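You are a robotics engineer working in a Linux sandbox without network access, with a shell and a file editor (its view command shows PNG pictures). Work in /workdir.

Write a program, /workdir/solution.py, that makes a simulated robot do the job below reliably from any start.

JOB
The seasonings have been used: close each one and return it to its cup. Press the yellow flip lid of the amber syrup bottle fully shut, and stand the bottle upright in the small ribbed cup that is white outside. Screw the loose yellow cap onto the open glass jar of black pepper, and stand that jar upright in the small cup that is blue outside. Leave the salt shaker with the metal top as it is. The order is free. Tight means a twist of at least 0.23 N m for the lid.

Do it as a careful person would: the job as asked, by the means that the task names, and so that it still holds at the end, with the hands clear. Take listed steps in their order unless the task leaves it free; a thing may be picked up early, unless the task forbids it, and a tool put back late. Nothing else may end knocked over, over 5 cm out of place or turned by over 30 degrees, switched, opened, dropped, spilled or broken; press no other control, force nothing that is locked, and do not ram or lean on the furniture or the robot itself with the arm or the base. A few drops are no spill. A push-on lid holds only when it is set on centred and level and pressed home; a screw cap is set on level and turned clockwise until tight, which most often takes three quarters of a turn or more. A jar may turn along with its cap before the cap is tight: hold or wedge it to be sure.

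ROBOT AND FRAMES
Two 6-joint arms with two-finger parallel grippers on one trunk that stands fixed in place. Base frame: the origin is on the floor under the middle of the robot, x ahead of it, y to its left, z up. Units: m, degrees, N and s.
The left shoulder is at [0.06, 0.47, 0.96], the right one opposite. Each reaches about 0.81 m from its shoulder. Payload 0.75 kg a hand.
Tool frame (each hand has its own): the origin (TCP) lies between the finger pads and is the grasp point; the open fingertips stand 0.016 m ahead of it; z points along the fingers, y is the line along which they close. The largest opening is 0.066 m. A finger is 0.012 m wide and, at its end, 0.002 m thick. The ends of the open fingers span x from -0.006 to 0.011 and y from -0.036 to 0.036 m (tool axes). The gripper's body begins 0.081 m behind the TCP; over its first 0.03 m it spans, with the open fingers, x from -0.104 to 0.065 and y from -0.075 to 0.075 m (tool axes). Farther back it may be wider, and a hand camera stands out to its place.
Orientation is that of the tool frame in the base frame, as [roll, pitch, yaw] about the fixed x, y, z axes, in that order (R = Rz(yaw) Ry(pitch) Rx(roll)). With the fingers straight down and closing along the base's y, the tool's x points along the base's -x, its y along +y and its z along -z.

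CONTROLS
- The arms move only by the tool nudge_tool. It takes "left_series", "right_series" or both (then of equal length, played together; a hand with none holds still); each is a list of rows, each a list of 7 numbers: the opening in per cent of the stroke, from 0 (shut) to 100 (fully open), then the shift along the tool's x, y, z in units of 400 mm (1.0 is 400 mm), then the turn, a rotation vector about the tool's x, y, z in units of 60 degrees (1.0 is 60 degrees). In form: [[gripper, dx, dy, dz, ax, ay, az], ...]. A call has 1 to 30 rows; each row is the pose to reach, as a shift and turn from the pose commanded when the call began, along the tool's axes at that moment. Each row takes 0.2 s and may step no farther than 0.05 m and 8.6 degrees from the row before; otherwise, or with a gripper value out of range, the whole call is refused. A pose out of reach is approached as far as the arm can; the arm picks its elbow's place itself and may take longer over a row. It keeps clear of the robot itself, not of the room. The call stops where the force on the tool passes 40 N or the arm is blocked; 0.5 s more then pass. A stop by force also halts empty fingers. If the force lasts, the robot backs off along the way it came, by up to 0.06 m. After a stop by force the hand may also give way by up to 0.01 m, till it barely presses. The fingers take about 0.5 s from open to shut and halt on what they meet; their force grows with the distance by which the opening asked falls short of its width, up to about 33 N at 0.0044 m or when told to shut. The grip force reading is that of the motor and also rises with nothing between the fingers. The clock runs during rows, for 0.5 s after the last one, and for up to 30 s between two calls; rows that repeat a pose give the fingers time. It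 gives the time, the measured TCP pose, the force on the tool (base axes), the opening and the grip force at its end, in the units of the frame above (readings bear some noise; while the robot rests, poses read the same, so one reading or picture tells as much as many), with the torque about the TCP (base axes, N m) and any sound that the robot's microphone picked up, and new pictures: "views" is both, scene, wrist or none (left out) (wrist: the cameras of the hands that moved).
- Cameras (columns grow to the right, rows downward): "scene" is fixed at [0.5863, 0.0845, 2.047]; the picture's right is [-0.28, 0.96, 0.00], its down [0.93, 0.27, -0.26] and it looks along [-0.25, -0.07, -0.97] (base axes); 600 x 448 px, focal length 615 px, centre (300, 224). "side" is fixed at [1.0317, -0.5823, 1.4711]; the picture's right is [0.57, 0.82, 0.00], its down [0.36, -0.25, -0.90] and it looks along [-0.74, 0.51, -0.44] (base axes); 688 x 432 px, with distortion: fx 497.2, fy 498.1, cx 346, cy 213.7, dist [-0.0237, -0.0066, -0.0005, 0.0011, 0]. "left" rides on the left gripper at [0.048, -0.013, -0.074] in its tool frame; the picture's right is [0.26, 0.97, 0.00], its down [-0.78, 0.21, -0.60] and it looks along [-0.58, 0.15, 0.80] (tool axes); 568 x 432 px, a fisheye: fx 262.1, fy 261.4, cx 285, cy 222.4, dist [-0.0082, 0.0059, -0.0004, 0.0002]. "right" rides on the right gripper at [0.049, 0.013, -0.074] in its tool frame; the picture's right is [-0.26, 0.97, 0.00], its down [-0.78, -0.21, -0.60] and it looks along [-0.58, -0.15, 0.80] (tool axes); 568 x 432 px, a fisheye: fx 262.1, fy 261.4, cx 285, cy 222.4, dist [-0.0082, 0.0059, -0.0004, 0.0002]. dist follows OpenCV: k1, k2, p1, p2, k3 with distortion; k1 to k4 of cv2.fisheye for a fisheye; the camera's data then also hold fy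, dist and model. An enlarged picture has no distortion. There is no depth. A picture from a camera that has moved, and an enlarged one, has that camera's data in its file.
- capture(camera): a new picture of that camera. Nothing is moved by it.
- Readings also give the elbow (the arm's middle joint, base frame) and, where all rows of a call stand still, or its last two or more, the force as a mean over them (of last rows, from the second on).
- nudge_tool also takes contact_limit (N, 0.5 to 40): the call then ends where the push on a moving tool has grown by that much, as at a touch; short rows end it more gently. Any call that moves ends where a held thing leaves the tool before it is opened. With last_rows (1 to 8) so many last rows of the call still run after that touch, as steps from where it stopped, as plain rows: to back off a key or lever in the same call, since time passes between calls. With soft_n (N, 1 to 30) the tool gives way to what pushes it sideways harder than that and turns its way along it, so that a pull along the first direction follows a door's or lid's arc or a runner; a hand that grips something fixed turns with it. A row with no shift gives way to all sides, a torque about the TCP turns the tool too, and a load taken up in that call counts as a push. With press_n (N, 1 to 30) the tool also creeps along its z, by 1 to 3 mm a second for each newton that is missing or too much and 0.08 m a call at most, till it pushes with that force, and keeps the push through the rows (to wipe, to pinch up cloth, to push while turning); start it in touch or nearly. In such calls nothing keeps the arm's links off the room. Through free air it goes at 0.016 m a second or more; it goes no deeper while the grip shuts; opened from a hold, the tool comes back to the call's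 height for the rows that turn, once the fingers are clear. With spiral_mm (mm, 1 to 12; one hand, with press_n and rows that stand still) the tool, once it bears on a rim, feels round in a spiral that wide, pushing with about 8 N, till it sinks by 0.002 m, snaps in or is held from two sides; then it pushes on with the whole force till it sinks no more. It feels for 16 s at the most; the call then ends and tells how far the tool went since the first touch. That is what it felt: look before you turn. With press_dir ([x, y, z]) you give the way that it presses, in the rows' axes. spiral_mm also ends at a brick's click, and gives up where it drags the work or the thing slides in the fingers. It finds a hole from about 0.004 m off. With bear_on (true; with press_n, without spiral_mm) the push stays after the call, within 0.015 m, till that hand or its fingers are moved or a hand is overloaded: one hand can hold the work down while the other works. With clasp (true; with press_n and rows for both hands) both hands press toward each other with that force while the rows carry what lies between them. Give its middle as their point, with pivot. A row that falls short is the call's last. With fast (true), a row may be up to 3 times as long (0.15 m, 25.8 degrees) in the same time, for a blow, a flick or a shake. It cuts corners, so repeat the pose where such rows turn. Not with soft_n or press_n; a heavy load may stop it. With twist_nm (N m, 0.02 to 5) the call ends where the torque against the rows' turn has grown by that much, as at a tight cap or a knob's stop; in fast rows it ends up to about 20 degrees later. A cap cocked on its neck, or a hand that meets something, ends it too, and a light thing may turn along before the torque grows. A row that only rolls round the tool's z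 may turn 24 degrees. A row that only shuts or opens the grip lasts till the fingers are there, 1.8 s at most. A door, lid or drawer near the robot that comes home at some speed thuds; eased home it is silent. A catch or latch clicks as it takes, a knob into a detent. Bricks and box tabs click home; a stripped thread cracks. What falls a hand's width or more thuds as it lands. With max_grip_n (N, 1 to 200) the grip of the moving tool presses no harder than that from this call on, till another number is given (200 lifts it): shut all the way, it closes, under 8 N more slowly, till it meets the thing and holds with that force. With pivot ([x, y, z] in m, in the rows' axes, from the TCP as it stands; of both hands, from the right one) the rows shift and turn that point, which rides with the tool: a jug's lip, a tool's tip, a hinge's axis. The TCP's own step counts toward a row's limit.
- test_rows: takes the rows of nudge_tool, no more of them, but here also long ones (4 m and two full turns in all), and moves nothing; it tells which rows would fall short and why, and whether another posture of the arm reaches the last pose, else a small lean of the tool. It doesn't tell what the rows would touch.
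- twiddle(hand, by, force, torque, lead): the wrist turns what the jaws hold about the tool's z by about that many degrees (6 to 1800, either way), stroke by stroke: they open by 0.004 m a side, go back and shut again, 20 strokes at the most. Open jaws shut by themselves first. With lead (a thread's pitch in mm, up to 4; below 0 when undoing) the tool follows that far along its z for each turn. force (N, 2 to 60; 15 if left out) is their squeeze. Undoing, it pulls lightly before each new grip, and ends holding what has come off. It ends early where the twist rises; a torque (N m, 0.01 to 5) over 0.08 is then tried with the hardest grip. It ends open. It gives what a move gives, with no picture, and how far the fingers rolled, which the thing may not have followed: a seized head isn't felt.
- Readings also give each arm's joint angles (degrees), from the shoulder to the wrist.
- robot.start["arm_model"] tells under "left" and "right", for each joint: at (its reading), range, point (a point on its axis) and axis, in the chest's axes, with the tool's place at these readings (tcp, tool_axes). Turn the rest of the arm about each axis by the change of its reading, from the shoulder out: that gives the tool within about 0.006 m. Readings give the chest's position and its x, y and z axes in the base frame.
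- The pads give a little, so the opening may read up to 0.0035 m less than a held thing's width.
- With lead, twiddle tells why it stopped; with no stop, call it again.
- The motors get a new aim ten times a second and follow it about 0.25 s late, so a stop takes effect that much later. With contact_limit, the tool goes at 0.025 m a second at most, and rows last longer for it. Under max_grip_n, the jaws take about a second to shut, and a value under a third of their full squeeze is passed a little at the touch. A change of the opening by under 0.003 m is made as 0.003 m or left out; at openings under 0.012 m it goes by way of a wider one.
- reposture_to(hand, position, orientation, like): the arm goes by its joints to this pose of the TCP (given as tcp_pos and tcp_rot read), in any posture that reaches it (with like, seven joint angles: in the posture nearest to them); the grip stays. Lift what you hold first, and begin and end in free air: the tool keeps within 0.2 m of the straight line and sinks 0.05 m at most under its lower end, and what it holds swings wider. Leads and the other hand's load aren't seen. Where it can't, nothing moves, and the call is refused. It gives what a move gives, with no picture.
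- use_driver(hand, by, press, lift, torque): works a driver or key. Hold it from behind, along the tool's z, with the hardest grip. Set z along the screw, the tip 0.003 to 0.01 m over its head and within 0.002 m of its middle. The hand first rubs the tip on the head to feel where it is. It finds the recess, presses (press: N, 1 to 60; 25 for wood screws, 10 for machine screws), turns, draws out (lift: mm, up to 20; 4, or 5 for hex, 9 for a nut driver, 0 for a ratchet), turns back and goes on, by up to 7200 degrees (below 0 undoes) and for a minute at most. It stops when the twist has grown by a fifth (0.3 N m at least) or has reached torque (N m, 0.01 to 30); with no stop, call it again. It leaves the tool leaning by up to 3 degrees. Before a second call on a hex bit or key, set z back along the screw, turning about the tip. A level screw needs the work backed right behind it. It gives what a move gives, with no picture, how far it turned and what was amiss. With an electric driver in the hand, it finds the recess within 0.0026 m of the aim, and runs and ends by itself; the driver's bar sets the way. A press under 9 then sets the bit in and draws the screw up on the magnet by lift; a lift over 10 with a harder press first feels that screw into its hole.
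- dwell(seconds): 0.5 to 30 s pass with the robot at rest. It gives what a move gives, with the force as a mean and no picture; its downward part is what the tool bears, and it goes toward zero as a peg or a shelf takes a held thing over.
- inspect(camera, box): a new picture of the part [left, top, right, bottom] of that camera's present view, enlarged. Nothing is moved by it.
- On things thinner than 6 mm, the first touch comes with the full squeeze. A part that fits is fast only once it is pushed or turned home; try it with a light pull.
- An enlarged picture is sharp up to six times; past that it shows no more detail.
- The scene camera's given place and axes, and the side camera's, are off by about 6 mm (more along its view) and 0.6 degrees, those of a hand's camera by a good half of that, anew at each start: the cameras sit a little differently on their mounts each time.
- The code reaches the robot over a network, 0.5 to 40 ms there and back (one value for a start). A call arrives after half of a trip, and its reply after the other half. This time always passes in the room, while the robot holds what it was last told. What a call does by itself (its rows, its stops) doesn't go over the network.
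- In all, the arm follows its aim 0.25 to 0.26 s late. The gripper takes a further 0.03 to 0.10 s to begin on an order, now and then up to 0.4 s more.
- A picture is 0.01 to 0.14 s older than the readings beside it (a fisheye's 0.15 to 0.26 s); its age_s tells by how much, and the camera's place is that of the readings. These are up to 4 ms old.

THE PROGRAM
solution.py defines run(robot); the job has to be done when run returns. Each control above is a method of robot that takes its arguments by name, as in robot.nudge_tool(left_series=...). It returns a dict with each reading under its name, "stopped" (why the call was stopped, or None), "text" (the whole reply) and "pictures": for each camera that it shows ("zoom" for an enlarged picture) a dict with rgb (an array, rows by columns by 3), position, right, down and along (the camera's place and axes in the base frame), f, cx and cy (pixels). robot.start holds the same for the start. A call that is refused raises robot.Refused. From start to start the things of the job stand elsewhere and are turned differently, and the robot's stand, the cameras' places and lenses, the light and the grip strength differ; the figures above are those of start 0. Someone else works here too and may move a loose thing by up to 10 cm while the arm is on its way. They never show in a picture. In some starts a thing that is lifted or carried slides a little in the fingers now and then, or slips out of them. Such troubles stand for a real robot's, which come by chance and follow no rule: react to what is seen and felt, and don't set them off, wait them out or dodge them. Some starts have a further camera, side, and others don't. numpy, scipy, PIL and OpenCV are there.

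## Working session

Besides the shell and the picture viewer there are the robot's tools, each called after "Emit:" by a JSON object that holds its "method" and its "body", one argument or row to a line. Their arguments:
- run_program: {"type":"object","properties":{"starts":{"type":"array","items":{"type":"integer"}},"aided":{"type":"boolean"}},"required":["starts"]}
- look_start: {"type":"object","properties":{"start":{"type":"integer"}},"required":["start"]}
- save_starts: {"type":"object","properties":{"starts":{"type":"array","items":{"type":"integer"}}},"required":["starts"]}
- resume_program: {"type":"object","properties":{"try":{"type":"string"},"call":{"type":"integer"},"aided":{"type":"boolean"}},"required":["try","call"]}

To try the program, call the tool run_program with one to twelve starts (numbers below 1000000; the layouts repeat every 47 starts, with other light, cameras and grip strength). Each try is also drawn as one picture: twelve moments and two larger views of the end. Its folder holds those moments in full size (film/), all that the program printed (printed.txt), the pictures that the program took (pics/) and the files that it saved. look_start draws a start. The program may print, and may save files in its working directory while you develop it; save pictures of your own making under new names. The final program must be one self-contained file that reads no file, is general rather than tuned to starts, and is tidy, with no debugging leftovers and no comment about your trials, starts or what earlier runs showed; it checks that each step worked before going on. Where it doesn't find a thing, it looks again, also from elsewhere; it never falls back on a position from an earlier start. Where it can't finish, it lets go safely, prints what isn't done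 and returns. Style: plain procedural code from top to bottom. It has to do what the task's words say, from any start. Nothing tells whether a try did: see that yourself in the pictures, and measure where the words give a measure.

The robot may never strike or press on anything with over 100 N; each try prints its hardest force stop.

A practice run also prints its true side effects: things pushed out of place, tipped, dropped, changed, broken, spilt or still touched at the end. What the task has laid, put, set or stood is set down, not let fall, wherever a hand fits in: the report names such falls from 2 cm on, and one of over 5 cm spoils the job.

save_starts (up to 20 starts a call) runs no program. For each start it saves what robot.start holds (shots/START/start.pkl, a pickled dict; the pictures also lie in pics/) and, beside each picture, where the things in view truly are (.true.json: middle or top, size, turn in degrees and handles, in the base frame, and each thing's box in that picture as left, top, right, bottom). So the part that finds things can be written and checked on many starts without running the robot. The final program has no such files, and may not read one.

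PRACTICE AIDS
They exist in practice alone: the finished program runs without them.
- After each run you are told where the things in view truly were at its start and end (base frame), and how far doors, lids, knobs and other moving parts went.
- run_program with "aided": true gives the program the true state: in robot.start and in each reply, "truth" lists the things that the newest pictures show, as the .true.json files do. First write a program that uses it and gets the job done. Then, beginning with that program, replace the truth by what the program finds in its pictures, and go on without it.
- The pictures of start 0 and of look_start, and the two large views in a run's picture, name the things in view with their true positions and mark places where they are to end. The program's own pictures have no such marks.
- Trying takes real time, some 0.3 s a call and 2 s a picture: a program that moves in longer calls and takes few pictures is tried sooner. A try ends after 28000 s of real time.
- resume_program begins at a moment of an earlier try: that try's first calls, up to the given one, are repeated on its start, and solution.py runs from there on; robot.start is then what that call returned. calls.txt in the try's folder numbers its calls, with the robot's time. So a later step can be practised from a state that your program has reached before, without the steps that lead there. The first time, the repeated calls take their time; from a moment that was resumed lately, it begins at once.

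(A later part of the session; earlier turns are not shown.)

```bash
cd /workdir && wc -l src/*.py && cat src/a_model.py
```

```text
  280 src/a_model.py
  384 src/b_vision.py
  267 src/c_motion.py
   95 src/d_task.py
   75 src/e_lid.py
  235 src/f_carry.py
  138 src/g_cap.py
   65 src/h_run.py
 1539 total
"""Shut the syrup bottle, cap the pepper jar, and stand each in its cup.

One Kalman filter holds the poses of the things together with the errors of the arms and cameras;
it is fed with the outlines of the things in every picture. The arms are steered in the true poses
that the filter gives, and every step is checked in a picture or by feel before the next begins.
"""
import cv2
import numpy as np
from scipy.ndimage import maximum_filter1d
from scipy.spatial.transform import Rotation

DEG = np.pi / 180
UP = np.array([0.0, 0.0, 1.0])
SIDE = {'left': 1, 'right': -1}
OTHER = {'left': 'right', 'right': 'left'}
COUNTER = 0.915
STROKE = 0.066

world = {}


# ---------------------------------------------------------------- geometry

def turn(axis, angle):
    """Rotation about the x, y or z axis (0, 1, 2)."""
    matrix = np.eye(3)
    i, j = (axis + 1) % 3, (axis + 2) % 3
    matrix[i, i] = matrix[j, j] = np.cos(angle)
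    matrix[j, i] = np.sin(angle)
    matrix[i, j] = -matrix[j, i]
    return matrix


def frame(position=(0, 0, 0), rotation=None):
    pose = np.eye(4)
    pose[:3, 3] = position
    if rotation is not None:
        pose[:3, :3] = rotation
    return pose


def twist(vector):
    """The pose given by a shift and a rotation vector."""
    return frame(vector[:3], cv2.Rodrigues(np.array(vector[3:], float))[0])


def untwist(pose):
    return np.r_[pose[:3, 3], Rotation.from_matrix(pose[:3, :3]).as_rotvec()]


def inverse(pose):
    return frame(-pose[:3, :3].T @ pose[:3, 3], pose[:3, :3].T)


def apply(pose, points):
    return np.asarray(points) @ pose[:3, :3].T + pose[:3, 3]


def shifted(pose, shift):
    return frame(pose[:3, 3] + shift, pose[:3, :3])


def unit(vectors):
    return vectors / (np.linalg.norm(vectors, axis=-1, keepdims=True) + 1e-12)


def wrap(angle):
    return (angle + np.pi) % (2 * np.pi) - np.pi


def ramp(value, zero, one):
    return np.clip((value - zero) / (one - zero), 0, 1)


# ---------------------------------------------------------------- shapes

def rings(*sections, centre=(0, 0)):
    """Points of a convex solid from sections (height, radius[, other radius, squareness]) in mm."""
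    angle = np.arange(40) * np.pi / 20
    round_ = np.c_[np.cos(angle), np.sin(angle)]
    points = []
    for height, radius, *rest in sections:
        other, squareness = rest or (radius, 2)
        flat = np.sign(round_) * abs(round_) ** (2 / squareness) * (radius, other) + centre
        points.append(np.c_[flat, np.full(len(flat), height)])
    return np.vstack(points) / 1000


def finger(sign, opening, sections):
    """Points of a finger piece in the tool's frame from sections (z, x from, x to, y from, y to) in mm."""
    corners = np.array([(x, sign * y, z) for z, *span in sections for x in span[:2] for y in span[2:]]) / 1000
    return corners + (0, sign * opening / 2, 0)


FINGER = ((16.8, -1.7, 8.2, 0.1, 1.6), (-30, -17.1, 18.5, 3.9, 3.9), (-30, -14, 17.5, 22.4, 22.4))
FINGER_ROOT = ((-22, -17, 22, 2, 22), (-36, -25, 32, 0, 32), (-62, -27, 28, 0, 42))
CUP = [rings((0, 41.4), (3, 42.8), (38, 44), (43, 44.8), (45, 44.5), (46, 43)), rings((44.8, 40.8))]
HINGE = np.array([0, 0.019, 0.167])
RIM, SEAT, CUP_FLOOR = 0.1, 0.089, 0.008

# The convex parts of each thing; a single ring is the inner edge of a mouth.
PARTS = {
    'bottle': [rings((0, 32, 19, 2.6), (5, 36, 23, 2.6), (100, 36, 23, 2.6), (109, 34, 22, 2.6), (152, 15.3)),
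               rings((153, 19), (165, 19))],
    'lid': [rings((0, 19), (8, 19), (9.5, 17.5), centre=(0, -19.5))],
    'blue cup': CUP,
    'cap': [rings((0, 19.2), (16, 19.1), (17.8, 17.9))],
    'jar': [rings((0.5, 19.3), (3, 21), (70, 21), (78, 18)), rings((80, 17), (99.7, 17))],
    'white cup': CUP,
    'shaker': [rings((0, 19), (4, 21), (62, 17.5), (76, 16.3), (84, 11), (88, 3))],
}

# Points of each thing that show a colour, with the shares of that colour that count for nothing and in full.
LOOKS = {
    'bottle': [('amber', rings((10, 24, 13, 2), (95, 24, 13, 2), (125, 14))[::8], 0.35, 0.75)],
    'lid': [('yellow', rings((5, 11), centre=(0, -19.5))[::4], 0.3, 0.8)],
    'blue cup': [('blue', rings((30, 44))[::2], 0.05, 0.22)],
    'cap': [('yellow', rings((10, 12))[::4], 0.4, 0.85)],
    'jar': [('dark', rings((62, 10), (68, 6))[::5], 0.25, 0.7)],
    'white cup': [('white', rings((30, 43))[::2], 0.6, 0.9)],
    'shaker': [('white', rings((15, 10), (35, 9))[::5], 0.4, 0.8), ('dark', rings((78, 4), (76, 9))[::5], 0.0, 0.2)],
}
# The score from which a thing counts as seen, and how far its outline may be off its model (mm).
CONVINCING = {'bottle': 0.4, 'lid': 0.35, 'cap': 0.5, 'blue cup': 0.45, 'white cup': 0.4, 'jar': 0.28, 'shaker': 0.28}
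ROUGHNESS = {'bottle': 0.8, 'lid': 0.5, 'cap': 0.25, 'blue cup': 0.4, 'white cup': 0.4, 'jar': 0.7, 'shaker': 1.0}


# ---------------------------------------------------------------- arms

SIGNS = {hand: np.array([-side, 1, 1, -side, 1, -side]) for hand, side in SIDE.items()}
UPPER_ARM = np.array([0.06, 0, 0.3])
FOREARM, WRIST = 0.3, 0.2
LIMITS = np.array([[-170, -100, 16, -170, -101, -172], [170, 67, 174, 170, 122, 172]]) * DEG


def shoulder(hand):
    return np.array([0.06, 0.47 * SIDE[hand], 0.96])


def forward(hand, joints):
    """The tool's pose at these six joint angles."""
    waist = turn(2, joints[0])
    forearm = waist @ turn(1, joints[1] + joints[2])
    tool = forearm @ turn(2, joints[3]) @ turn(1, joints[4]) @ turn(2, joints[5])
    wrist = shoulder(hand) + waist @ turn(1, joints[1]) @ UPPER_ARM + FOREARM * forearm[:, 2]
    return frame(wrist + WRIST * tool[:, 2], tool)


def backward(hand, pose, near=np.zeros(6)):
    """The joint angles for a tool pose, with the wrist nearest to the given ones; None out of reach."""
    wrist = pose[:3, 3] - WRIST * pose[:3, 2] - shoulder(hand)
    upper, offset = np.linalg.norm(UPPER_ARM), np.arctan2(UPPER_ARM[0], UPPER_ARM[2])
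    cosine = (wrist @ wrist - upper ** 2 - FOREARM ** 2) / (2 * upper * FOREARM)
    if abs(cosine) > 1:
        return None
    elbow = np.arccos(cosine)
    lean = np.arctan2(np.hypot(*wrist[:2]), wrist[2]) - np.arctan2(FOREARM * np.sin(elbow), upper + FOREARM * cosine)
    waist = np.arctan2(wrist[1], wrist[0])
    rest = (turn(2, waist) @ turn(1, lean + elbow)).T @ pose[:3, :3]
    roll = near[3] + wrap(2 * (np.arctan2(rest[1, 2], rest[0, 2]) - near[3])) / 2
    rest = turn(2, -roll) @ rest
    spin = near[5] + wrap(np.arctan2(rest[1, 0], rest[1, 1]) - near[5])
    return np.array([waist, lean - offset, elbow + offset, roll, np.arctan2(rest[0, 2], rest[2, 2]), spin])


def read_pose(reading, hand):
    return frame(reading[hand + '_tcp_pos'], Rotation.from_euler('xyz', reading[hand + '_tcp_rot'], degrees=True).as_matrix())


def read_joints(reading, hand):
    return np.delete(reading[hand + '_joint angles'], 2) * DEG * SIGNS[hand]


def hand_balls():
    """Balls (x, y, z, radius, share of the opening in y) that cover a hand, in its tool frame."""
    finger = [(0, 3, 11, 6), (0, 6, 0, 10), (0, 9, -14, 15), (-9, 14, -34, 19), (12, 14, -34, 19), (0, 22, -56, 27)]
    body = [(0, -52, -80, 27), (0, -18, -80, 27), (0, 18, -80, 27), (0, 52, -80, 27), (48, -8, -76, 18), (48, 8, -76, 18),
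            (-82, 0, -110, 30), (-45, 0, -112, 24), (-12, 0, -115, 36), (-8, 0, -155, 38), (0, 0, -200, 40)]
    balls = [(x, sign * y, z, r, sign * 500) for x, y, z, r in finger for sign in (1, -1)]
    return np.array(balls + [(*ball, 0) for ball in body]) / 1000


HAND_BALLS = hand_balls()


def arm_balls(hand, joints, opening):
    """Centres and radii of balls that cover the hand and its arm at these true joint angles."""
    tool = forward(hand, joints)
    centres = apply(tool, HAND_BALLS[:, :3] + np.outer(HAND_BALLS[:, 4] * opening, (0, 1, 0)))
    elbow = shoulder(hand) + turn(2, joints[0]) @ turn(1, joints[1]) @ UPPER_ARM
    links = np.r_[np.linspace(centres[-1], elbow, 7)[1:], np.linspace(elbow, shoulder(hand), 5)[1:]]
    return np.r_[centres, links], np.r_[HAND_BALLS[:, 3], np.full(len(links), 0.042)]


# ---------------------------------------------------------------- the filter's state

def spread(metres, degrees):
    return np.r_[np.broadcast_to(metres, 3), np.broadcast_to(degrees, 3) * DEG]


# Blocks of six numbers each: the errors of cameras and arms, and the poses of the things.
ERRORS = {
    'scene': spread((0.007, 0.007, 0.014), 0.8), 'shot': spread(0.0006, 0.12),
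    'left': spread(0.003, 0.35), 'left joints': np.array([1.5, 1.2, 1.2, 3.5, 2.5, 3.5]) * DEG, 'left foot': spread(0.007, 0.1),
    'right': spread(0.003, 0.35), 'right joints': np.array([1.5, 1.2, 1.2, 3.5, 2.5, 3.5]) * DEG, 'right foot': spread(0.007, 0.1),
}
BLOCK = {name: slice(6 * i, 6 * i + 6) for i, name in enumerate([*ERRORS, *PARTS])}


def begin(robot):
    start = robot.start
    world.update(robot=robot, reading=start, things={}, mount={}, done=set(),
                 x=np.zeros(6 * len(BLOCK)), P=np.eye(6 * len(BLOCK)),
                 grip={hand: 100 for hand in SIDE}, slack={hand: -LAG for hand in SIDE})
    for name, sigma in ERRORS.items():
        reset_block(name, sigma)
    for hand in SIDE:
        world['mount'][hand] = inverse(read_pose(start, hand)) @ camera_frame(start['pictures'][hand])


def reset_block(name, sigma):
    block = BLOCK[name]
    world['x'][block] = 0
    world['P'][block, :] = 0
    world['P'][:, block] = 0
    world['P'][block, block] = np.diag(np.square(sigma) + 1e-12)


def loosen(name, sigma):
    world['P'][BLOCK[name], BLOCK[name]] += np.diag(np.square(sigma))


def constrain(residual, sigma):
    """Update the filter with the knowledge that a function of its state is zero, give or take sigma."""
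    x, covariance = world['x'], world['P']
    error = residual(x)
    rows = np.array([residual(x + 1e-6 * axis) - error for axis in np.eye(len(x))]).T / 1e-6
    gain = covariance @ rows.T @ np.linalg.inv(rows @ covariance @ rows.T + np.diag(np.square(sigma)))
    world['x'], world['P'] = x - gain @ error, covariance - gain @ rows @ covariance


def put_thing(name, pose, sigma, parent=None):
    """Enter a thing at a pose: in the room, or relative to the hand or thing that carries it."""
    world['things'][name] = {'base': pose, 'parent': parent}
    reset_block(name, sigma)


def width_of(hand):
    return world['reading'][hand + '_gripper_width']


def arm_state(hand):
    return read_pose(world['reading'], hand), read_joints(world['reading'], hand), width_of(hand)


def pose_of(name, x=None, arms=None):
    """The true pose of a thing or of a hand's tool."""
    x = world['x'] if x is None else x
    if name in SIDE:
        pose, joints, _ = arms[name] if arms else arm_state(name)
        foot = frame(shoulder(name)) @ twist(x[BLOCK[name + ' foot']]) @ frame(-shoulder(name))
        return foot @ forward(name, joints + x[BLOCK[name + ' joints']]) @ inverse(forward(name, joints)) @ pose
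    thing = world['things'][name]
    pose = thing['base'] @ twist(x[BLOCK[name]])
    return pose_of(thing['parent'], x, arms) @ pose if thing['parent'] else pose


def place_of(name):
    return pose_of(name)[:3, 3]


def lineage(name):
    """The thing and all that carry it."""
    parent = world['things'][name]['parent'] if name in world['things'] else None
    return [name] + (lineage(parent) if parent else [])


def riders(name):
    """The thing or hand's load and all that it carries."""
    return [other for other in world['things'] if name in lineage(other)]
```

```bash
cd /workdir && cat src/b_vision.py
```

```text
# ---------------------------------------------------------------- pictures

def camera_frame(picture):
    axes = np.c_[picture['right'], picture['down'], picture['along']]
    return frame(picture['position'], Rotation.from_matrix(axes).as_matrix())


def camera_pose(view, x):
    name = view['camera']
    given = pose_of(name, x, view['arms']) @ twist(x[BLOCK['shot']]) @ world['mount'][name] if name in SIDE else view['frame']
    return given @ twist(x[BLOCK[name]])


def pixels(view, points):
    """Where points given in the camera's axes fall in the picture."""
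    k = view.get('dist')
    if view.get('model') == 'fisheye':
        off = np.hypot(points[..., 0], points[..., 1]) + 1e-9
        angle = np.arctan2(off, points[..., 2])
        square = np.minimum(angle * angle, 3)
        scale = angle * (1 + square * (k[0] + square * (k[1] + square * (k[2] + square * k[3])))) / off
        u, v = points[..., 0] * scale, points[..., 1] * scale
    else:
        depth = np.maximum(points[..., 2], 1e-3)
        u, v = points[..., 0] / depth, points[..., 1] / depth
        if k is not None:
            square = np.minimum(u * u + v * v, 2)
            scale = 1 + square * (k[0] + square * (k[1] + square * k[4]))
            u, v = (u * scale + 2 * k[2] * u * v + k[3] * (square + 2 * u * u),
                    v * scale + 2 * k[3] * u * v + k[2] * (square + 2 * v * v))
    return np.stack([view['cx'] + view['f'] * u, view['cy'] + view.get('fy', view['f']) * v], -1)


def make_view(camera, picture):
    """A picture with its edges, its colours and the arms' state when it was taken."""
    view = dict(picture, camera=camera, frame=camera_frame(picture), arms={hand: arm_state(hand) for hand in SIDE})
    if camera in SIDE and picture.get('model') == 'fisheye':
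        view['arms'][camera] = (view['frame'] @ inverse(world['mount'][camera]), *view['arms'][camera][1:])
    image = cv2.GaussianBlur(picture['rgb'].astype(np.float32) / 255, (0, 0), 0.7)
    grey = image[::4, ::4].reshape(-1, 3)
    grey = grey[grey.min(1) >= 0.75 * grey.max(1)]
    white = np.median(grey[grey.sum(1) >= np.percentile(grey.sum(1), 75)], axis=0) + 1e-3
    image = np.clip(image / white * 0.85, 0, 1).astype(np.float32)
    lab = cv2.cvtColor(image, cv2.COLOR_RGB2Lab) * np.float32([0.8, 1.2, 1.2])
    view['slopes'] = cv2.Sobel(lab, cv2.CV_32F, 1, 0) / 8, cv2.Sobel(lab, cv2.CV_32F, 0, 1) / 8
    xx, xy, yy = (np.einsum('ijk,ijk->ij', view['slopes'][a], view['slopes'][b]) for a, b in ((0, 0), (0, 1), (1, 1)))
    strength = np.sqrt(np.hypot(xx - yy, 2 * xy))
    strength = strength ** 2 / (strength ** 2 + 1.0 ** 2)
    direction = np.arctan2(2 * xy, xx - yy)
    layers = [strength * ramp(np.cos(direction - k * np.pi / 8), 0.6, 0.95) for k in range(16)]
    view['edges'] = np.stack([cv2.GaussianBlur(layer.astype(np.float32), (0, 0), 0.8) for layer in layers])
    hue, saturation, value = cv2.split(cv2.cvtColor(image, cv2.COLOR_RGB2HSV))
    strong = ramp(saturation, 0.2, 0.45) * ramp(value, 0.15, 0.3) * ramp(hue, 75, 65)
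    view['amber'], view['yellow'] = strong * ramp(hue, 18, 26), strong * ramp(hue, 35, 41)
    view['blue'] = cv2.dilate(ramp(abs(hue - 222), 35, 22) * ramp(saturation, 0.1, 0.28) * ramp(value, 0.1, 0.2), np.ones((3, 3)))
    view['dark'] = ramp(value, 0.6, 0.35) * (1 - view['blue'] * ramp(saturation, 0.3, 0.5))
    view['white'] = ramp(value, 0.3, 0.5) * ramp(saturation, 0.35, 0.2) * (1 - view['blue'])
    view['rim'] = np.ones(value.shape, bool)
    rows, columns = np.indices(value.shape)
    inner = (slice(3, -3), slice(3, -3))
    view['rim'][inner] = (np.hypot(columns - view['cx'], rows - view['cy']) > 1.1 * view['f'])[inner] & (view.get('model') == 'fisheye')
    return view


def sample(image, places, *layer):
    column = np.clip(np.rint(places[..., 0]).astype(np.int32), 0, image.shape[-1] - 1)
    row = np.clip(np.rint(places[..., 1]).astype(np.int32), 0, image.shape[-2] - 1)
    return image[(*layer, row, column)]


def outline(view, points, count=None):
    """Points spread along the outline of a convex solid that is given in the camera's axes."""
    axis = unit(points.mean(0))
    across = unit(np.cross(axis, (0.6, 0.8, 0.01)))
    flat = points @ np.c_[across, np.cross(axis, across)] / np.maximum(points @ axis, 1e-3)[:, None]
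    hull = cv2.convexHull(np.float32(flat * 1000), returnPoints=False)[:, 0]
    hull = np.r_[hull, hull[0]]
    length = np.r_[0, np.cumsum(np.linalg.norm(np.diff(flat[hull], axis=0), axis=1))]
    count = count or int(np.clip(length[-1] * view['f'] / 3, 24, 120))
    stops = (np.arange(count) + 0.5) * length[-1] / count
    return np.stack([np.interp(stops, length, points[hull, i]) for i in range(3)], 1)


def normals_of(places):
    along = unit(np.roll(places, -1, 0) - np.roll(places, 1, 0))
    normals = np.c_[along[:, 1], -along[:, 0]]
    return normals * np.sign(np.sum(normals * (places - places.mean(0))))


def cover(view, depth, points, margin):
    """Enter a solid, given in the camera's axes, into a map of the nearest distances."""
    if unit(points)[:, 2].max() > 0.3 and unit(points.mean(0))[2] > 0:
        mask = np.zeros(depth.shape, np.uint8)
        border = np.int32(np.clip(np.rint(pixels(view, outline(view, points, 60))), -9999, 9999))
        cv2.fillPoly(mask, [border], 1)
        cv2.polylines(mask, [border], True, 1, margin)
        np.minimum(depth, np.linalg.norm(points.mean(0)) - 0.01, out=depth, where=mask > 0)


def robot_depth(view, x):
    """How far from the camera the robot hides what lies behind it, pixel by pixel."""
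    depth = np.where(view['rim'], 0, 9).astype(np.float32)
    to_camera = inverse(camera_pose(view, x))
    for hand, (_, joints, opening) in view['arms'].items():
        tool = to_camera @ pose_of(hand, x, view['arms'])
        for sign in (1, -1):
            for sections in (FINGER, FINGER_ROOT):
                cover(view, depth, apply(tool, finger(sign, opening, sections)), 7)
        if hand != view['camera']:
            centres, radii = arm_balls(hand, joints + x[BLOCK[hand + ' joints']], opening)
            centres = apply(to_camera, centres)
            for centre, place, radius in list(zip(centres, pixels(view, centres), radii))[10:]:
                distance = np.linalg.norm(centre)
                if centre[2] > 0.3 * distance:
                    mask = cv2.circle(np.zeros(depth.shape, np.uint8), np.int32(place), int(view['f'] * radius / distance + 3), 1, -1)
                    np.minimum(depth, distance - radius, out=depth, where=mask > 0)
    return depth


def hiding(view, x, name):
    """The nearest distances of all that may hide this thing, or this hand's fingers."""
    depth = np.where(view['rim'], 0, 9).astype(np.float32) if name in SIDE else view['robot'].copy()
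    for other in world['things']:
        if other != name and (name, other) != ('bottle', 'lid') or other == 'lid' != name:
            for points in solids_of(view, x, other):
                cover(view, depth, points, 3)
    return depth


# ---------------------------------------------------------------- matching outlines

def relative(view, x, name):
    return inverse(camera_pose(view, x)) @ pose_of(name, x, view['arms'])


def solids_of(view, x, name):
    pose = relative(view, x, name)
    return [apply(pose, points) for points in PARTS[name]]


def sensitivity(view, x, name):
    """How a thing shifts and turns in the camera's axes with each number of the state."""
    blocks = {view['camera'], 'shot'}
    for link in lineage(name) + [view['camera']] * (view['camera'] in SIDE):
        blocks |= {link + ' joints', link + ' foot'} if link in SIDE else {link}
    undo = inverse(relative(view, x, name))
    change = np.zeros((6, len(x)))
    for block in blocks:
        for i in range(BLOCK[block].start, BLOCK[block].stop):
            moved = x.copy()
            moved[i] += 1e-6
            step = relative(view, moved, name) @ undo
            change[:, i] = np.r_[step[:3, 3], step[2, 1], step[0, 2], step[1, 0]] / 1e-6
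    return change


def solid_marks(view, solids, count=None):
    """The outline points of solids that the others leave free, their normals in the picture, and their solids."""
    borders = [outline(view, points, count) for points in solids]
    places = [pixels(view, border) for border in borders]
    whole = [i for i, points in enumerate(solids) if len(points) != 40]
    marks = []
    for i, (border, place) in enumerate(zip(borders, places)):
        keep = np.ones(len(border), bool)
        for j in whole:
            if j != i and i in whole and np.linalg.norm(solids[j].mean(0)) < np.linalg.norm(solids[i].mean(0)) + 0.01:
                polygon = np.float32(places[j])
                keep &= np.array([cv2.pointPolygonTest(polygon, point, True) < -1.5 for point in place.tolist()])
        marks.append((border[keep], normals_of(place)[keep], np.full(keep.sum(), i)))
    return [np.concatenate(column) for column in zip(*marks)]


def marks_of(view, x, name):
    """The marks of a thing, or of the tips of a hand's fingers."""
    if name in PARTS:
        return solid_marks(view, solids_of(view, x, name))
    pose = relative(view, x, name)
    marks = solid_marks(view, [apply(pose, finger(sign, view['arms'][name][2], FINGER)) for sign in (1, -1)], 160)
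    keep = apply(inverse(pose), marks[0])[:, 2] > -0.008
    return [column[keep] for column in marks]


def pixel_slopes(view, points):
    """How points move in the picture as they shift and turn in the camera's axes: N x 2 x 6."""
    here = pixels(view, points)
    steps = [points + 1e-6 * axis for axis in np.eye(3)] + [points + 1e-6 * np.cross(axis, points) for axis in np.eye(3)]
    return np.stack([(pixels(view, step) - here) / 1e-6 for step in steps], 2)


def match(view, looks, pose, marks, depth, slopes, steps):
    """For each step along the slopes: how well the picture shows the marks there, and the share that is in sight."""
    points, normals, _ = marks
    distances = np.linalg.norm(points, axis=1)
    moves = (np.float32(steps) @ np.float32(slopes.reshape(-1, steps.shape[1]).T)).reshape(len(steps), -1, 2)
    moved = np.float32(pixels(view, points)) + moves
    seen = (sample(depth, moved) > distances) & (points[:, 2] > 0.1 * distances)
    layer = np.rint(np.arctan2(normals[:, 1], normals[:, 0]) * 16 / np.pi).astype(int) % 16
    score = (sample(view['edges'], moved, layer) * seen).sum(1) / np.maximum(seen.sum(1), 0.4 * len(points))
    for colour, probes, low, high in looks:
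        probes = apply(pose, probes)
        moved = np.float32(pixels(view, probes)) + moves.mean(1, keepdims=True)
        free = sample(depth, moved) > np.linalg.norm(probes, axis=1)
        score = score * ramp(((sample(view[colour], moved) * free).sum(1) + (low + high) / 2) / (free.sum(1) + 1), low, high)
    return score, seen.mean(1)


def search(view, name, x, covariance):
    """Seek a thing as far off as the filter allows: its score, its share in sight, and the filter with it found."""
    marks = marks_of(view, x, name)
    depth = hiding(view, x, name)
    if len(marks[0]) < 12 or unit(marks[0])[:, 2].mean() < 0.35:
        return 0, 0, x, covariance
    change = sensitivity(view, x, name)
    values, vectors = np.linalg.eigh(covariance)
    root = vectors * np.sqrt(np.maximum(values, 0))
    slopes = pixel_slopes(view, marks[0])
    across = np.einsum('na,nak->nk', marks[1], slopes) @ change @ root / np.sqrt(len(slopes))
    sizes, modes = np.linalg.svd(across, full_matrices=False)[1:]
    modes = root @ modes[:4].T
    slopes = slopes @ change @ modes
    looks, pose = () if lineage(name)[-1] in SIDE else LOOKS[name], relative(view, x, name)
    in_sight = match(view, looks, pose, marks, depth, slopes, np.zeros((1, 4)))[1][0]
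    if in_sight < 0.25:
        return 0, in_sight, x, covariance
    centre, spans = np.zeros(4), np.minimum(3.5 * sizes[:4], 80)
    for limits in ((40, 40, 1, 0), (5, 5, 5, 2), (2, 2, 2, 2)):
        counts = np.minimum(np.ceil(spans / 1.0 - 0.3), limits).astype(int)
        pitch = spans / np.maximum(counts, 1) * (counts > 0)
        steps = centre + np.stack(np.meshgrid(*[np.arange(-n, n + 1) for n in counts]), -1).reshape(-1, 4) * pitch / sizes[:4]
        scores, shares = match(view, looks, pose, marks, depth, slopes, steps)
        best = np.argmax(scores * np.exp(-0.012 * np.sum(steps ** 2, 1)))
        centre = steps[best]
        spans = np.where(counts > 0, pitch * np.where(counts > 2, 2.0, 1.0), spans)
    known = sizes[:4] ** 2 / (sizes[:4] ** 2 + 0.7 ** 2)
    return scores[best], min(in_sight, shares[best]), x + modes @ centre, covariance - modes * known @ modes.T


def edge_offsets(view, places, normals):
    """The strength of edges across the outline at small offsets from it, peaks only."""
    offsets = np.arange(-4, 4.01, 0.25)
    probe = np.float32(places[:, None] + offsets[:, None] * normals[:, None])
    u, v = (cv2.remap(slope, probe[..., 0], probe[..., 1], cv2.INTER_CUBIC) for slope in view['slopes'])
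    nu, nv = normals[:, 0, None, None], normals[:, 1, None, None]
    strength = np.maximum(np.linalg.norm(u * nu + v * nv, axis=2) - np.linalg.norm(u * nv - v * nu, axis=2), 0)
    strength[:, 1:-1] *= (strength[:, 1:-1] >= strength[:, :-2]) & (strength[:, 1:-1] > strength[:, 2:])
    strength[:, [0, -1]] = 0
    return offsets, strength ** 2 / (strength ** 2 + 1.5 ** 2) * strength ** 0.3


def refine(view, names, x):
    """Update the filter with the outlines of these things, beginning at the state x."""
    changes = {name: sensitivity(view, x, name) for name in names}
    depths = {name: hiding(view, x, name) for name in names}
    for width in (1.8, 1.3, 1.0, 0.8, 0.8):
        information, pull = np.zeros_like(world['P']), np.zeros_like(x)
        for name in names:
            points, normals, _ = marks_of(view, x, name)
            places, distances = pixels(view, points), np.linalg.norm(points, axis=1)
            scale = view['f'] / distances.mean() / 1000
            offsets, strength = edge_offsets(view, places, normals)
            strength *= np.exp(-0.5 * (offsets / (width * max(1, 0.5 * scale))) ** 2) * (sample(depths[name], places) > distances)[:, None]
            total = strength.sum(1)
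            blur = np.hypot(0.4, ROUGHNESS.get(name, 0.1) * scale)
            weights = np.diag(total / (total + 0.3) * 24 / len(points) / (1.5 * blur) ** 2)
            angles = np.arctan2(normals[:, 1], normals[:, 0])
            shared = blur * np.c_[0.8 * np.ones(len(points)), 0.5 * normals, 0.7 * np.cos(2 * angles), 0.7 * np.sin(2 * angles)]
            weighted = weights @ shared
            weights -= weighted @ np.linalg.solve(np.eye(5) + shared.T @ weighted, weighted.T)
            rows = np.einsum('na,nak->nk', normals, pixel_slopes(view, points)) @ changes[name]
            information += rows.T @ weights @ rows
            pull += rows.T @ weights @ ((strength @ offsets) / (total + 1e-9))
            view.setdefault('marks', {})[name] = (places, normals, points, (strength @ offsets) / (total + 1e-9), total / (total + 0.3))
        covariance = np.linalg.solve(np.eye(len(x)) + world['P'] @ information, world['P'])
        x = world['x'] + covariance @ (pull + information @ (x - world['x']))
    world['x'], world['P'] = x, (covariance + covariance.T) / 2


def scan(view, name, solids, depth, spot, span):
    """The best score and pose of solids that stand on the bare counter near a spot."""
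    to_camera = inverse(camera_pose(view, world['x']))
    middle = apply(to_camera @ spot, solids[0].mean(0))
    if unit(middle)[2] < 0.45 or not 0.09 < np.linalg.norm(middle) < 0.003 * view['f'] or sample(view['rim'], pixels(view, middle)):
        return 0, spot
    marks = solid_marks(view, [apply(to_camera @ spot, points) for points in solids], 36)
    slopes = pixel_slopes(view, marks[0])[:, :, :3] @ to_camera[:3, :2]
    counts = np.minimum(np.ceil(span * np.linalg.norm(slopes.mean(0), axis=0) / 1.3), 12).astype(int)
    steps = np.stack(np.meshgrid(*[np.linspace(-span, span, 2 * n + 1) for n in counts]), -1).reshape(-1, 2)
    ground = ('white', rings((0, 1000 * BULK[name][0][0] + 10))[::3], 0.15, 0.35)
    scores, shares = match(view, LOOKS[name] + [ground], to_camera @ spot, marks, depth, slopes, steps)
    scores *= ramp(shares, 0.3, 0.7)
    return scores.max(), shifted(spot, (*steps[scores.argmax()], 0))


def lid_pose(opening):
    return frame(HINGE, turn(0, -opening))


def expected_lid():
    return lid_pose(0 if 'lid' in world['done'] else 80 * DEG)


def candidates(view, name, around):
    """The likeliest poses of a thing on the counter, all over it or around a place."""
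    depth = hiding(view, world['x'], name)
    spots = [frame((x, y, COUNTER)) for x in np.arange(0.26, 0.75, 0.04) for y in np.arange(-0.68, 0.7, 0.04)
             if around is None or np.hypot(x - around[0], y - around[1]) < 0.15]
    shapes = [[points @ turn(2, yaw) for points in PARTS[name]] for yaw in np.arange(3 if name == 'bottle' else 1) * 60 * DEG]
    hits = sorted((scan(view, name, solids, depth, spot, 0.02) for spot in spots for solids in shapes), key=lambda hit: -hit[0])
    taken = [(place_of(other)[:2], 0.75 * (BULK[name][0][0] + BULK[other][0][0])) for other in world['things']
             if other in BULK and name not in lineage(other) and other not in view['missed']]
    poses = []
    for score, pose in hits:
        if score > 0.4 * CONVINCING[name] and len(poses) < 2 and all(np.linalg.norm(pose[:2, 3] - place) > gap for place, gap in taken):
            taken.append((pose[:2, 3], 0.03))
            if name == 'bottle':
                lid = apply(expected_lid(), PARTS['lid'][0])
                turned = [pose @ frame(rotation=turn(2, yaw)) for yaw in np.arange(36) * 10 * DEG]
                pose = max((scan(view, name, PARTS[name] + [lid], depth, spot, 0.008) for spot in turned), key=lambda hit: hit[0])[1]
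            poses.append(pose)
    return poses


def stand(name, pose, doubt=0.008):
    """Enter a thing as standing on the counter at about this pose."""
    put_thing(name, pose, spread((doubt, doubt, 0.0002), (0.1, 0.1, 1000 * doubt if name == 'bottle' else 0)))


def detect(views, name, around=None):
    """Seek a thing in these pictures and enter it where they agree that it is; tell whether they do."""
    before = dict(world['things']), world['x'].copy(), world['P'].copy()
    best = 0.06, None, None
    for view, pose in [(view, pose) for view in views for pose in candidates(view, name, around)]:
        stand(name, pose)
        results = [search(each, name, world['x'], world['P']) for each in views]
        votes = sum((score - CONVINCING[name] - 0.05) * ramp(share, 0.45, 0.85) for score, share, _, _ in results)
        views[-1]['notes'].append(f'?{name}@{pose[0, 3]:.2f},{pose[1, 3]:.2f} ' + ','.join(f'{r[0]:.2f}/{r[1]:.1f}' for r in results if r[1] > 0.25))
        if votes > best[0]:
            best = votes, view, pose
    world['things'], world['x'], world['P'] = before
    _, view, pose = best
    if view is None:
        return False
    stand(name, pose)
    x = search(view, name, world['x'], world['P'])[2]
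    loosen(name, spread((0.1, 0.1, 0), 0))
    if name == 'bottle' and 'lid' not in world['things']:
        put_thing('lid', expected_lid(), spread(0.0002, (4, 0.1, 0.1)), 'bottle')
    if name == 'jar' and 'cap on' in world['done'] and 'cap' not in world['things']:
        put_thing('cap', frame(SEAT * UP), spread(0.0015, 1), 'jar')
    refine(view, [name] + ['lid'] * (name == 'bottle'), x)
    return True


def track(view, names):
    """Seek the things one after the other; give the scores of those found, those missed, and the state."""
    x, covariance, found, missed = world['x'], world['P'], {}, []
    notes = []
    for name in names:
        score, share, *filtered = search(view, name, x, covariance)
        if share > 0.25:
            notes.append(f'{name} {score:.2f}/{share:.1f}')
        if score > CONVINCING.get(name, 0.5):
            found[name] = score * share
            x, covariance = filtered
        elif share > 0.6:
            missed.append(name)
    return found, missed, x, notes


def observe(view):
    """Update the filter with the known things in a picture."""
    reset_block('shot', ERRORS['shot'])
    view['robot'] = robot_depth(view, world['x'])
    names, tries = [name for name in PARTS if name in world['things']], []
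    for first in range(max(len(names), 1)):
        tries.append(track(view, [view['camera']] * (view['camera'] in SIDE) + names[first:] + names[:first]))
        if not tries[-1][1]:
            break
    view['found'], view['missed'], x, view['notes'] = max(tries, key=lambda result: sum(result[0].values()))
    refine(view, list(view['found']), x)
    view['robot'] = robot_depth(view, world['x'])
    return view
```

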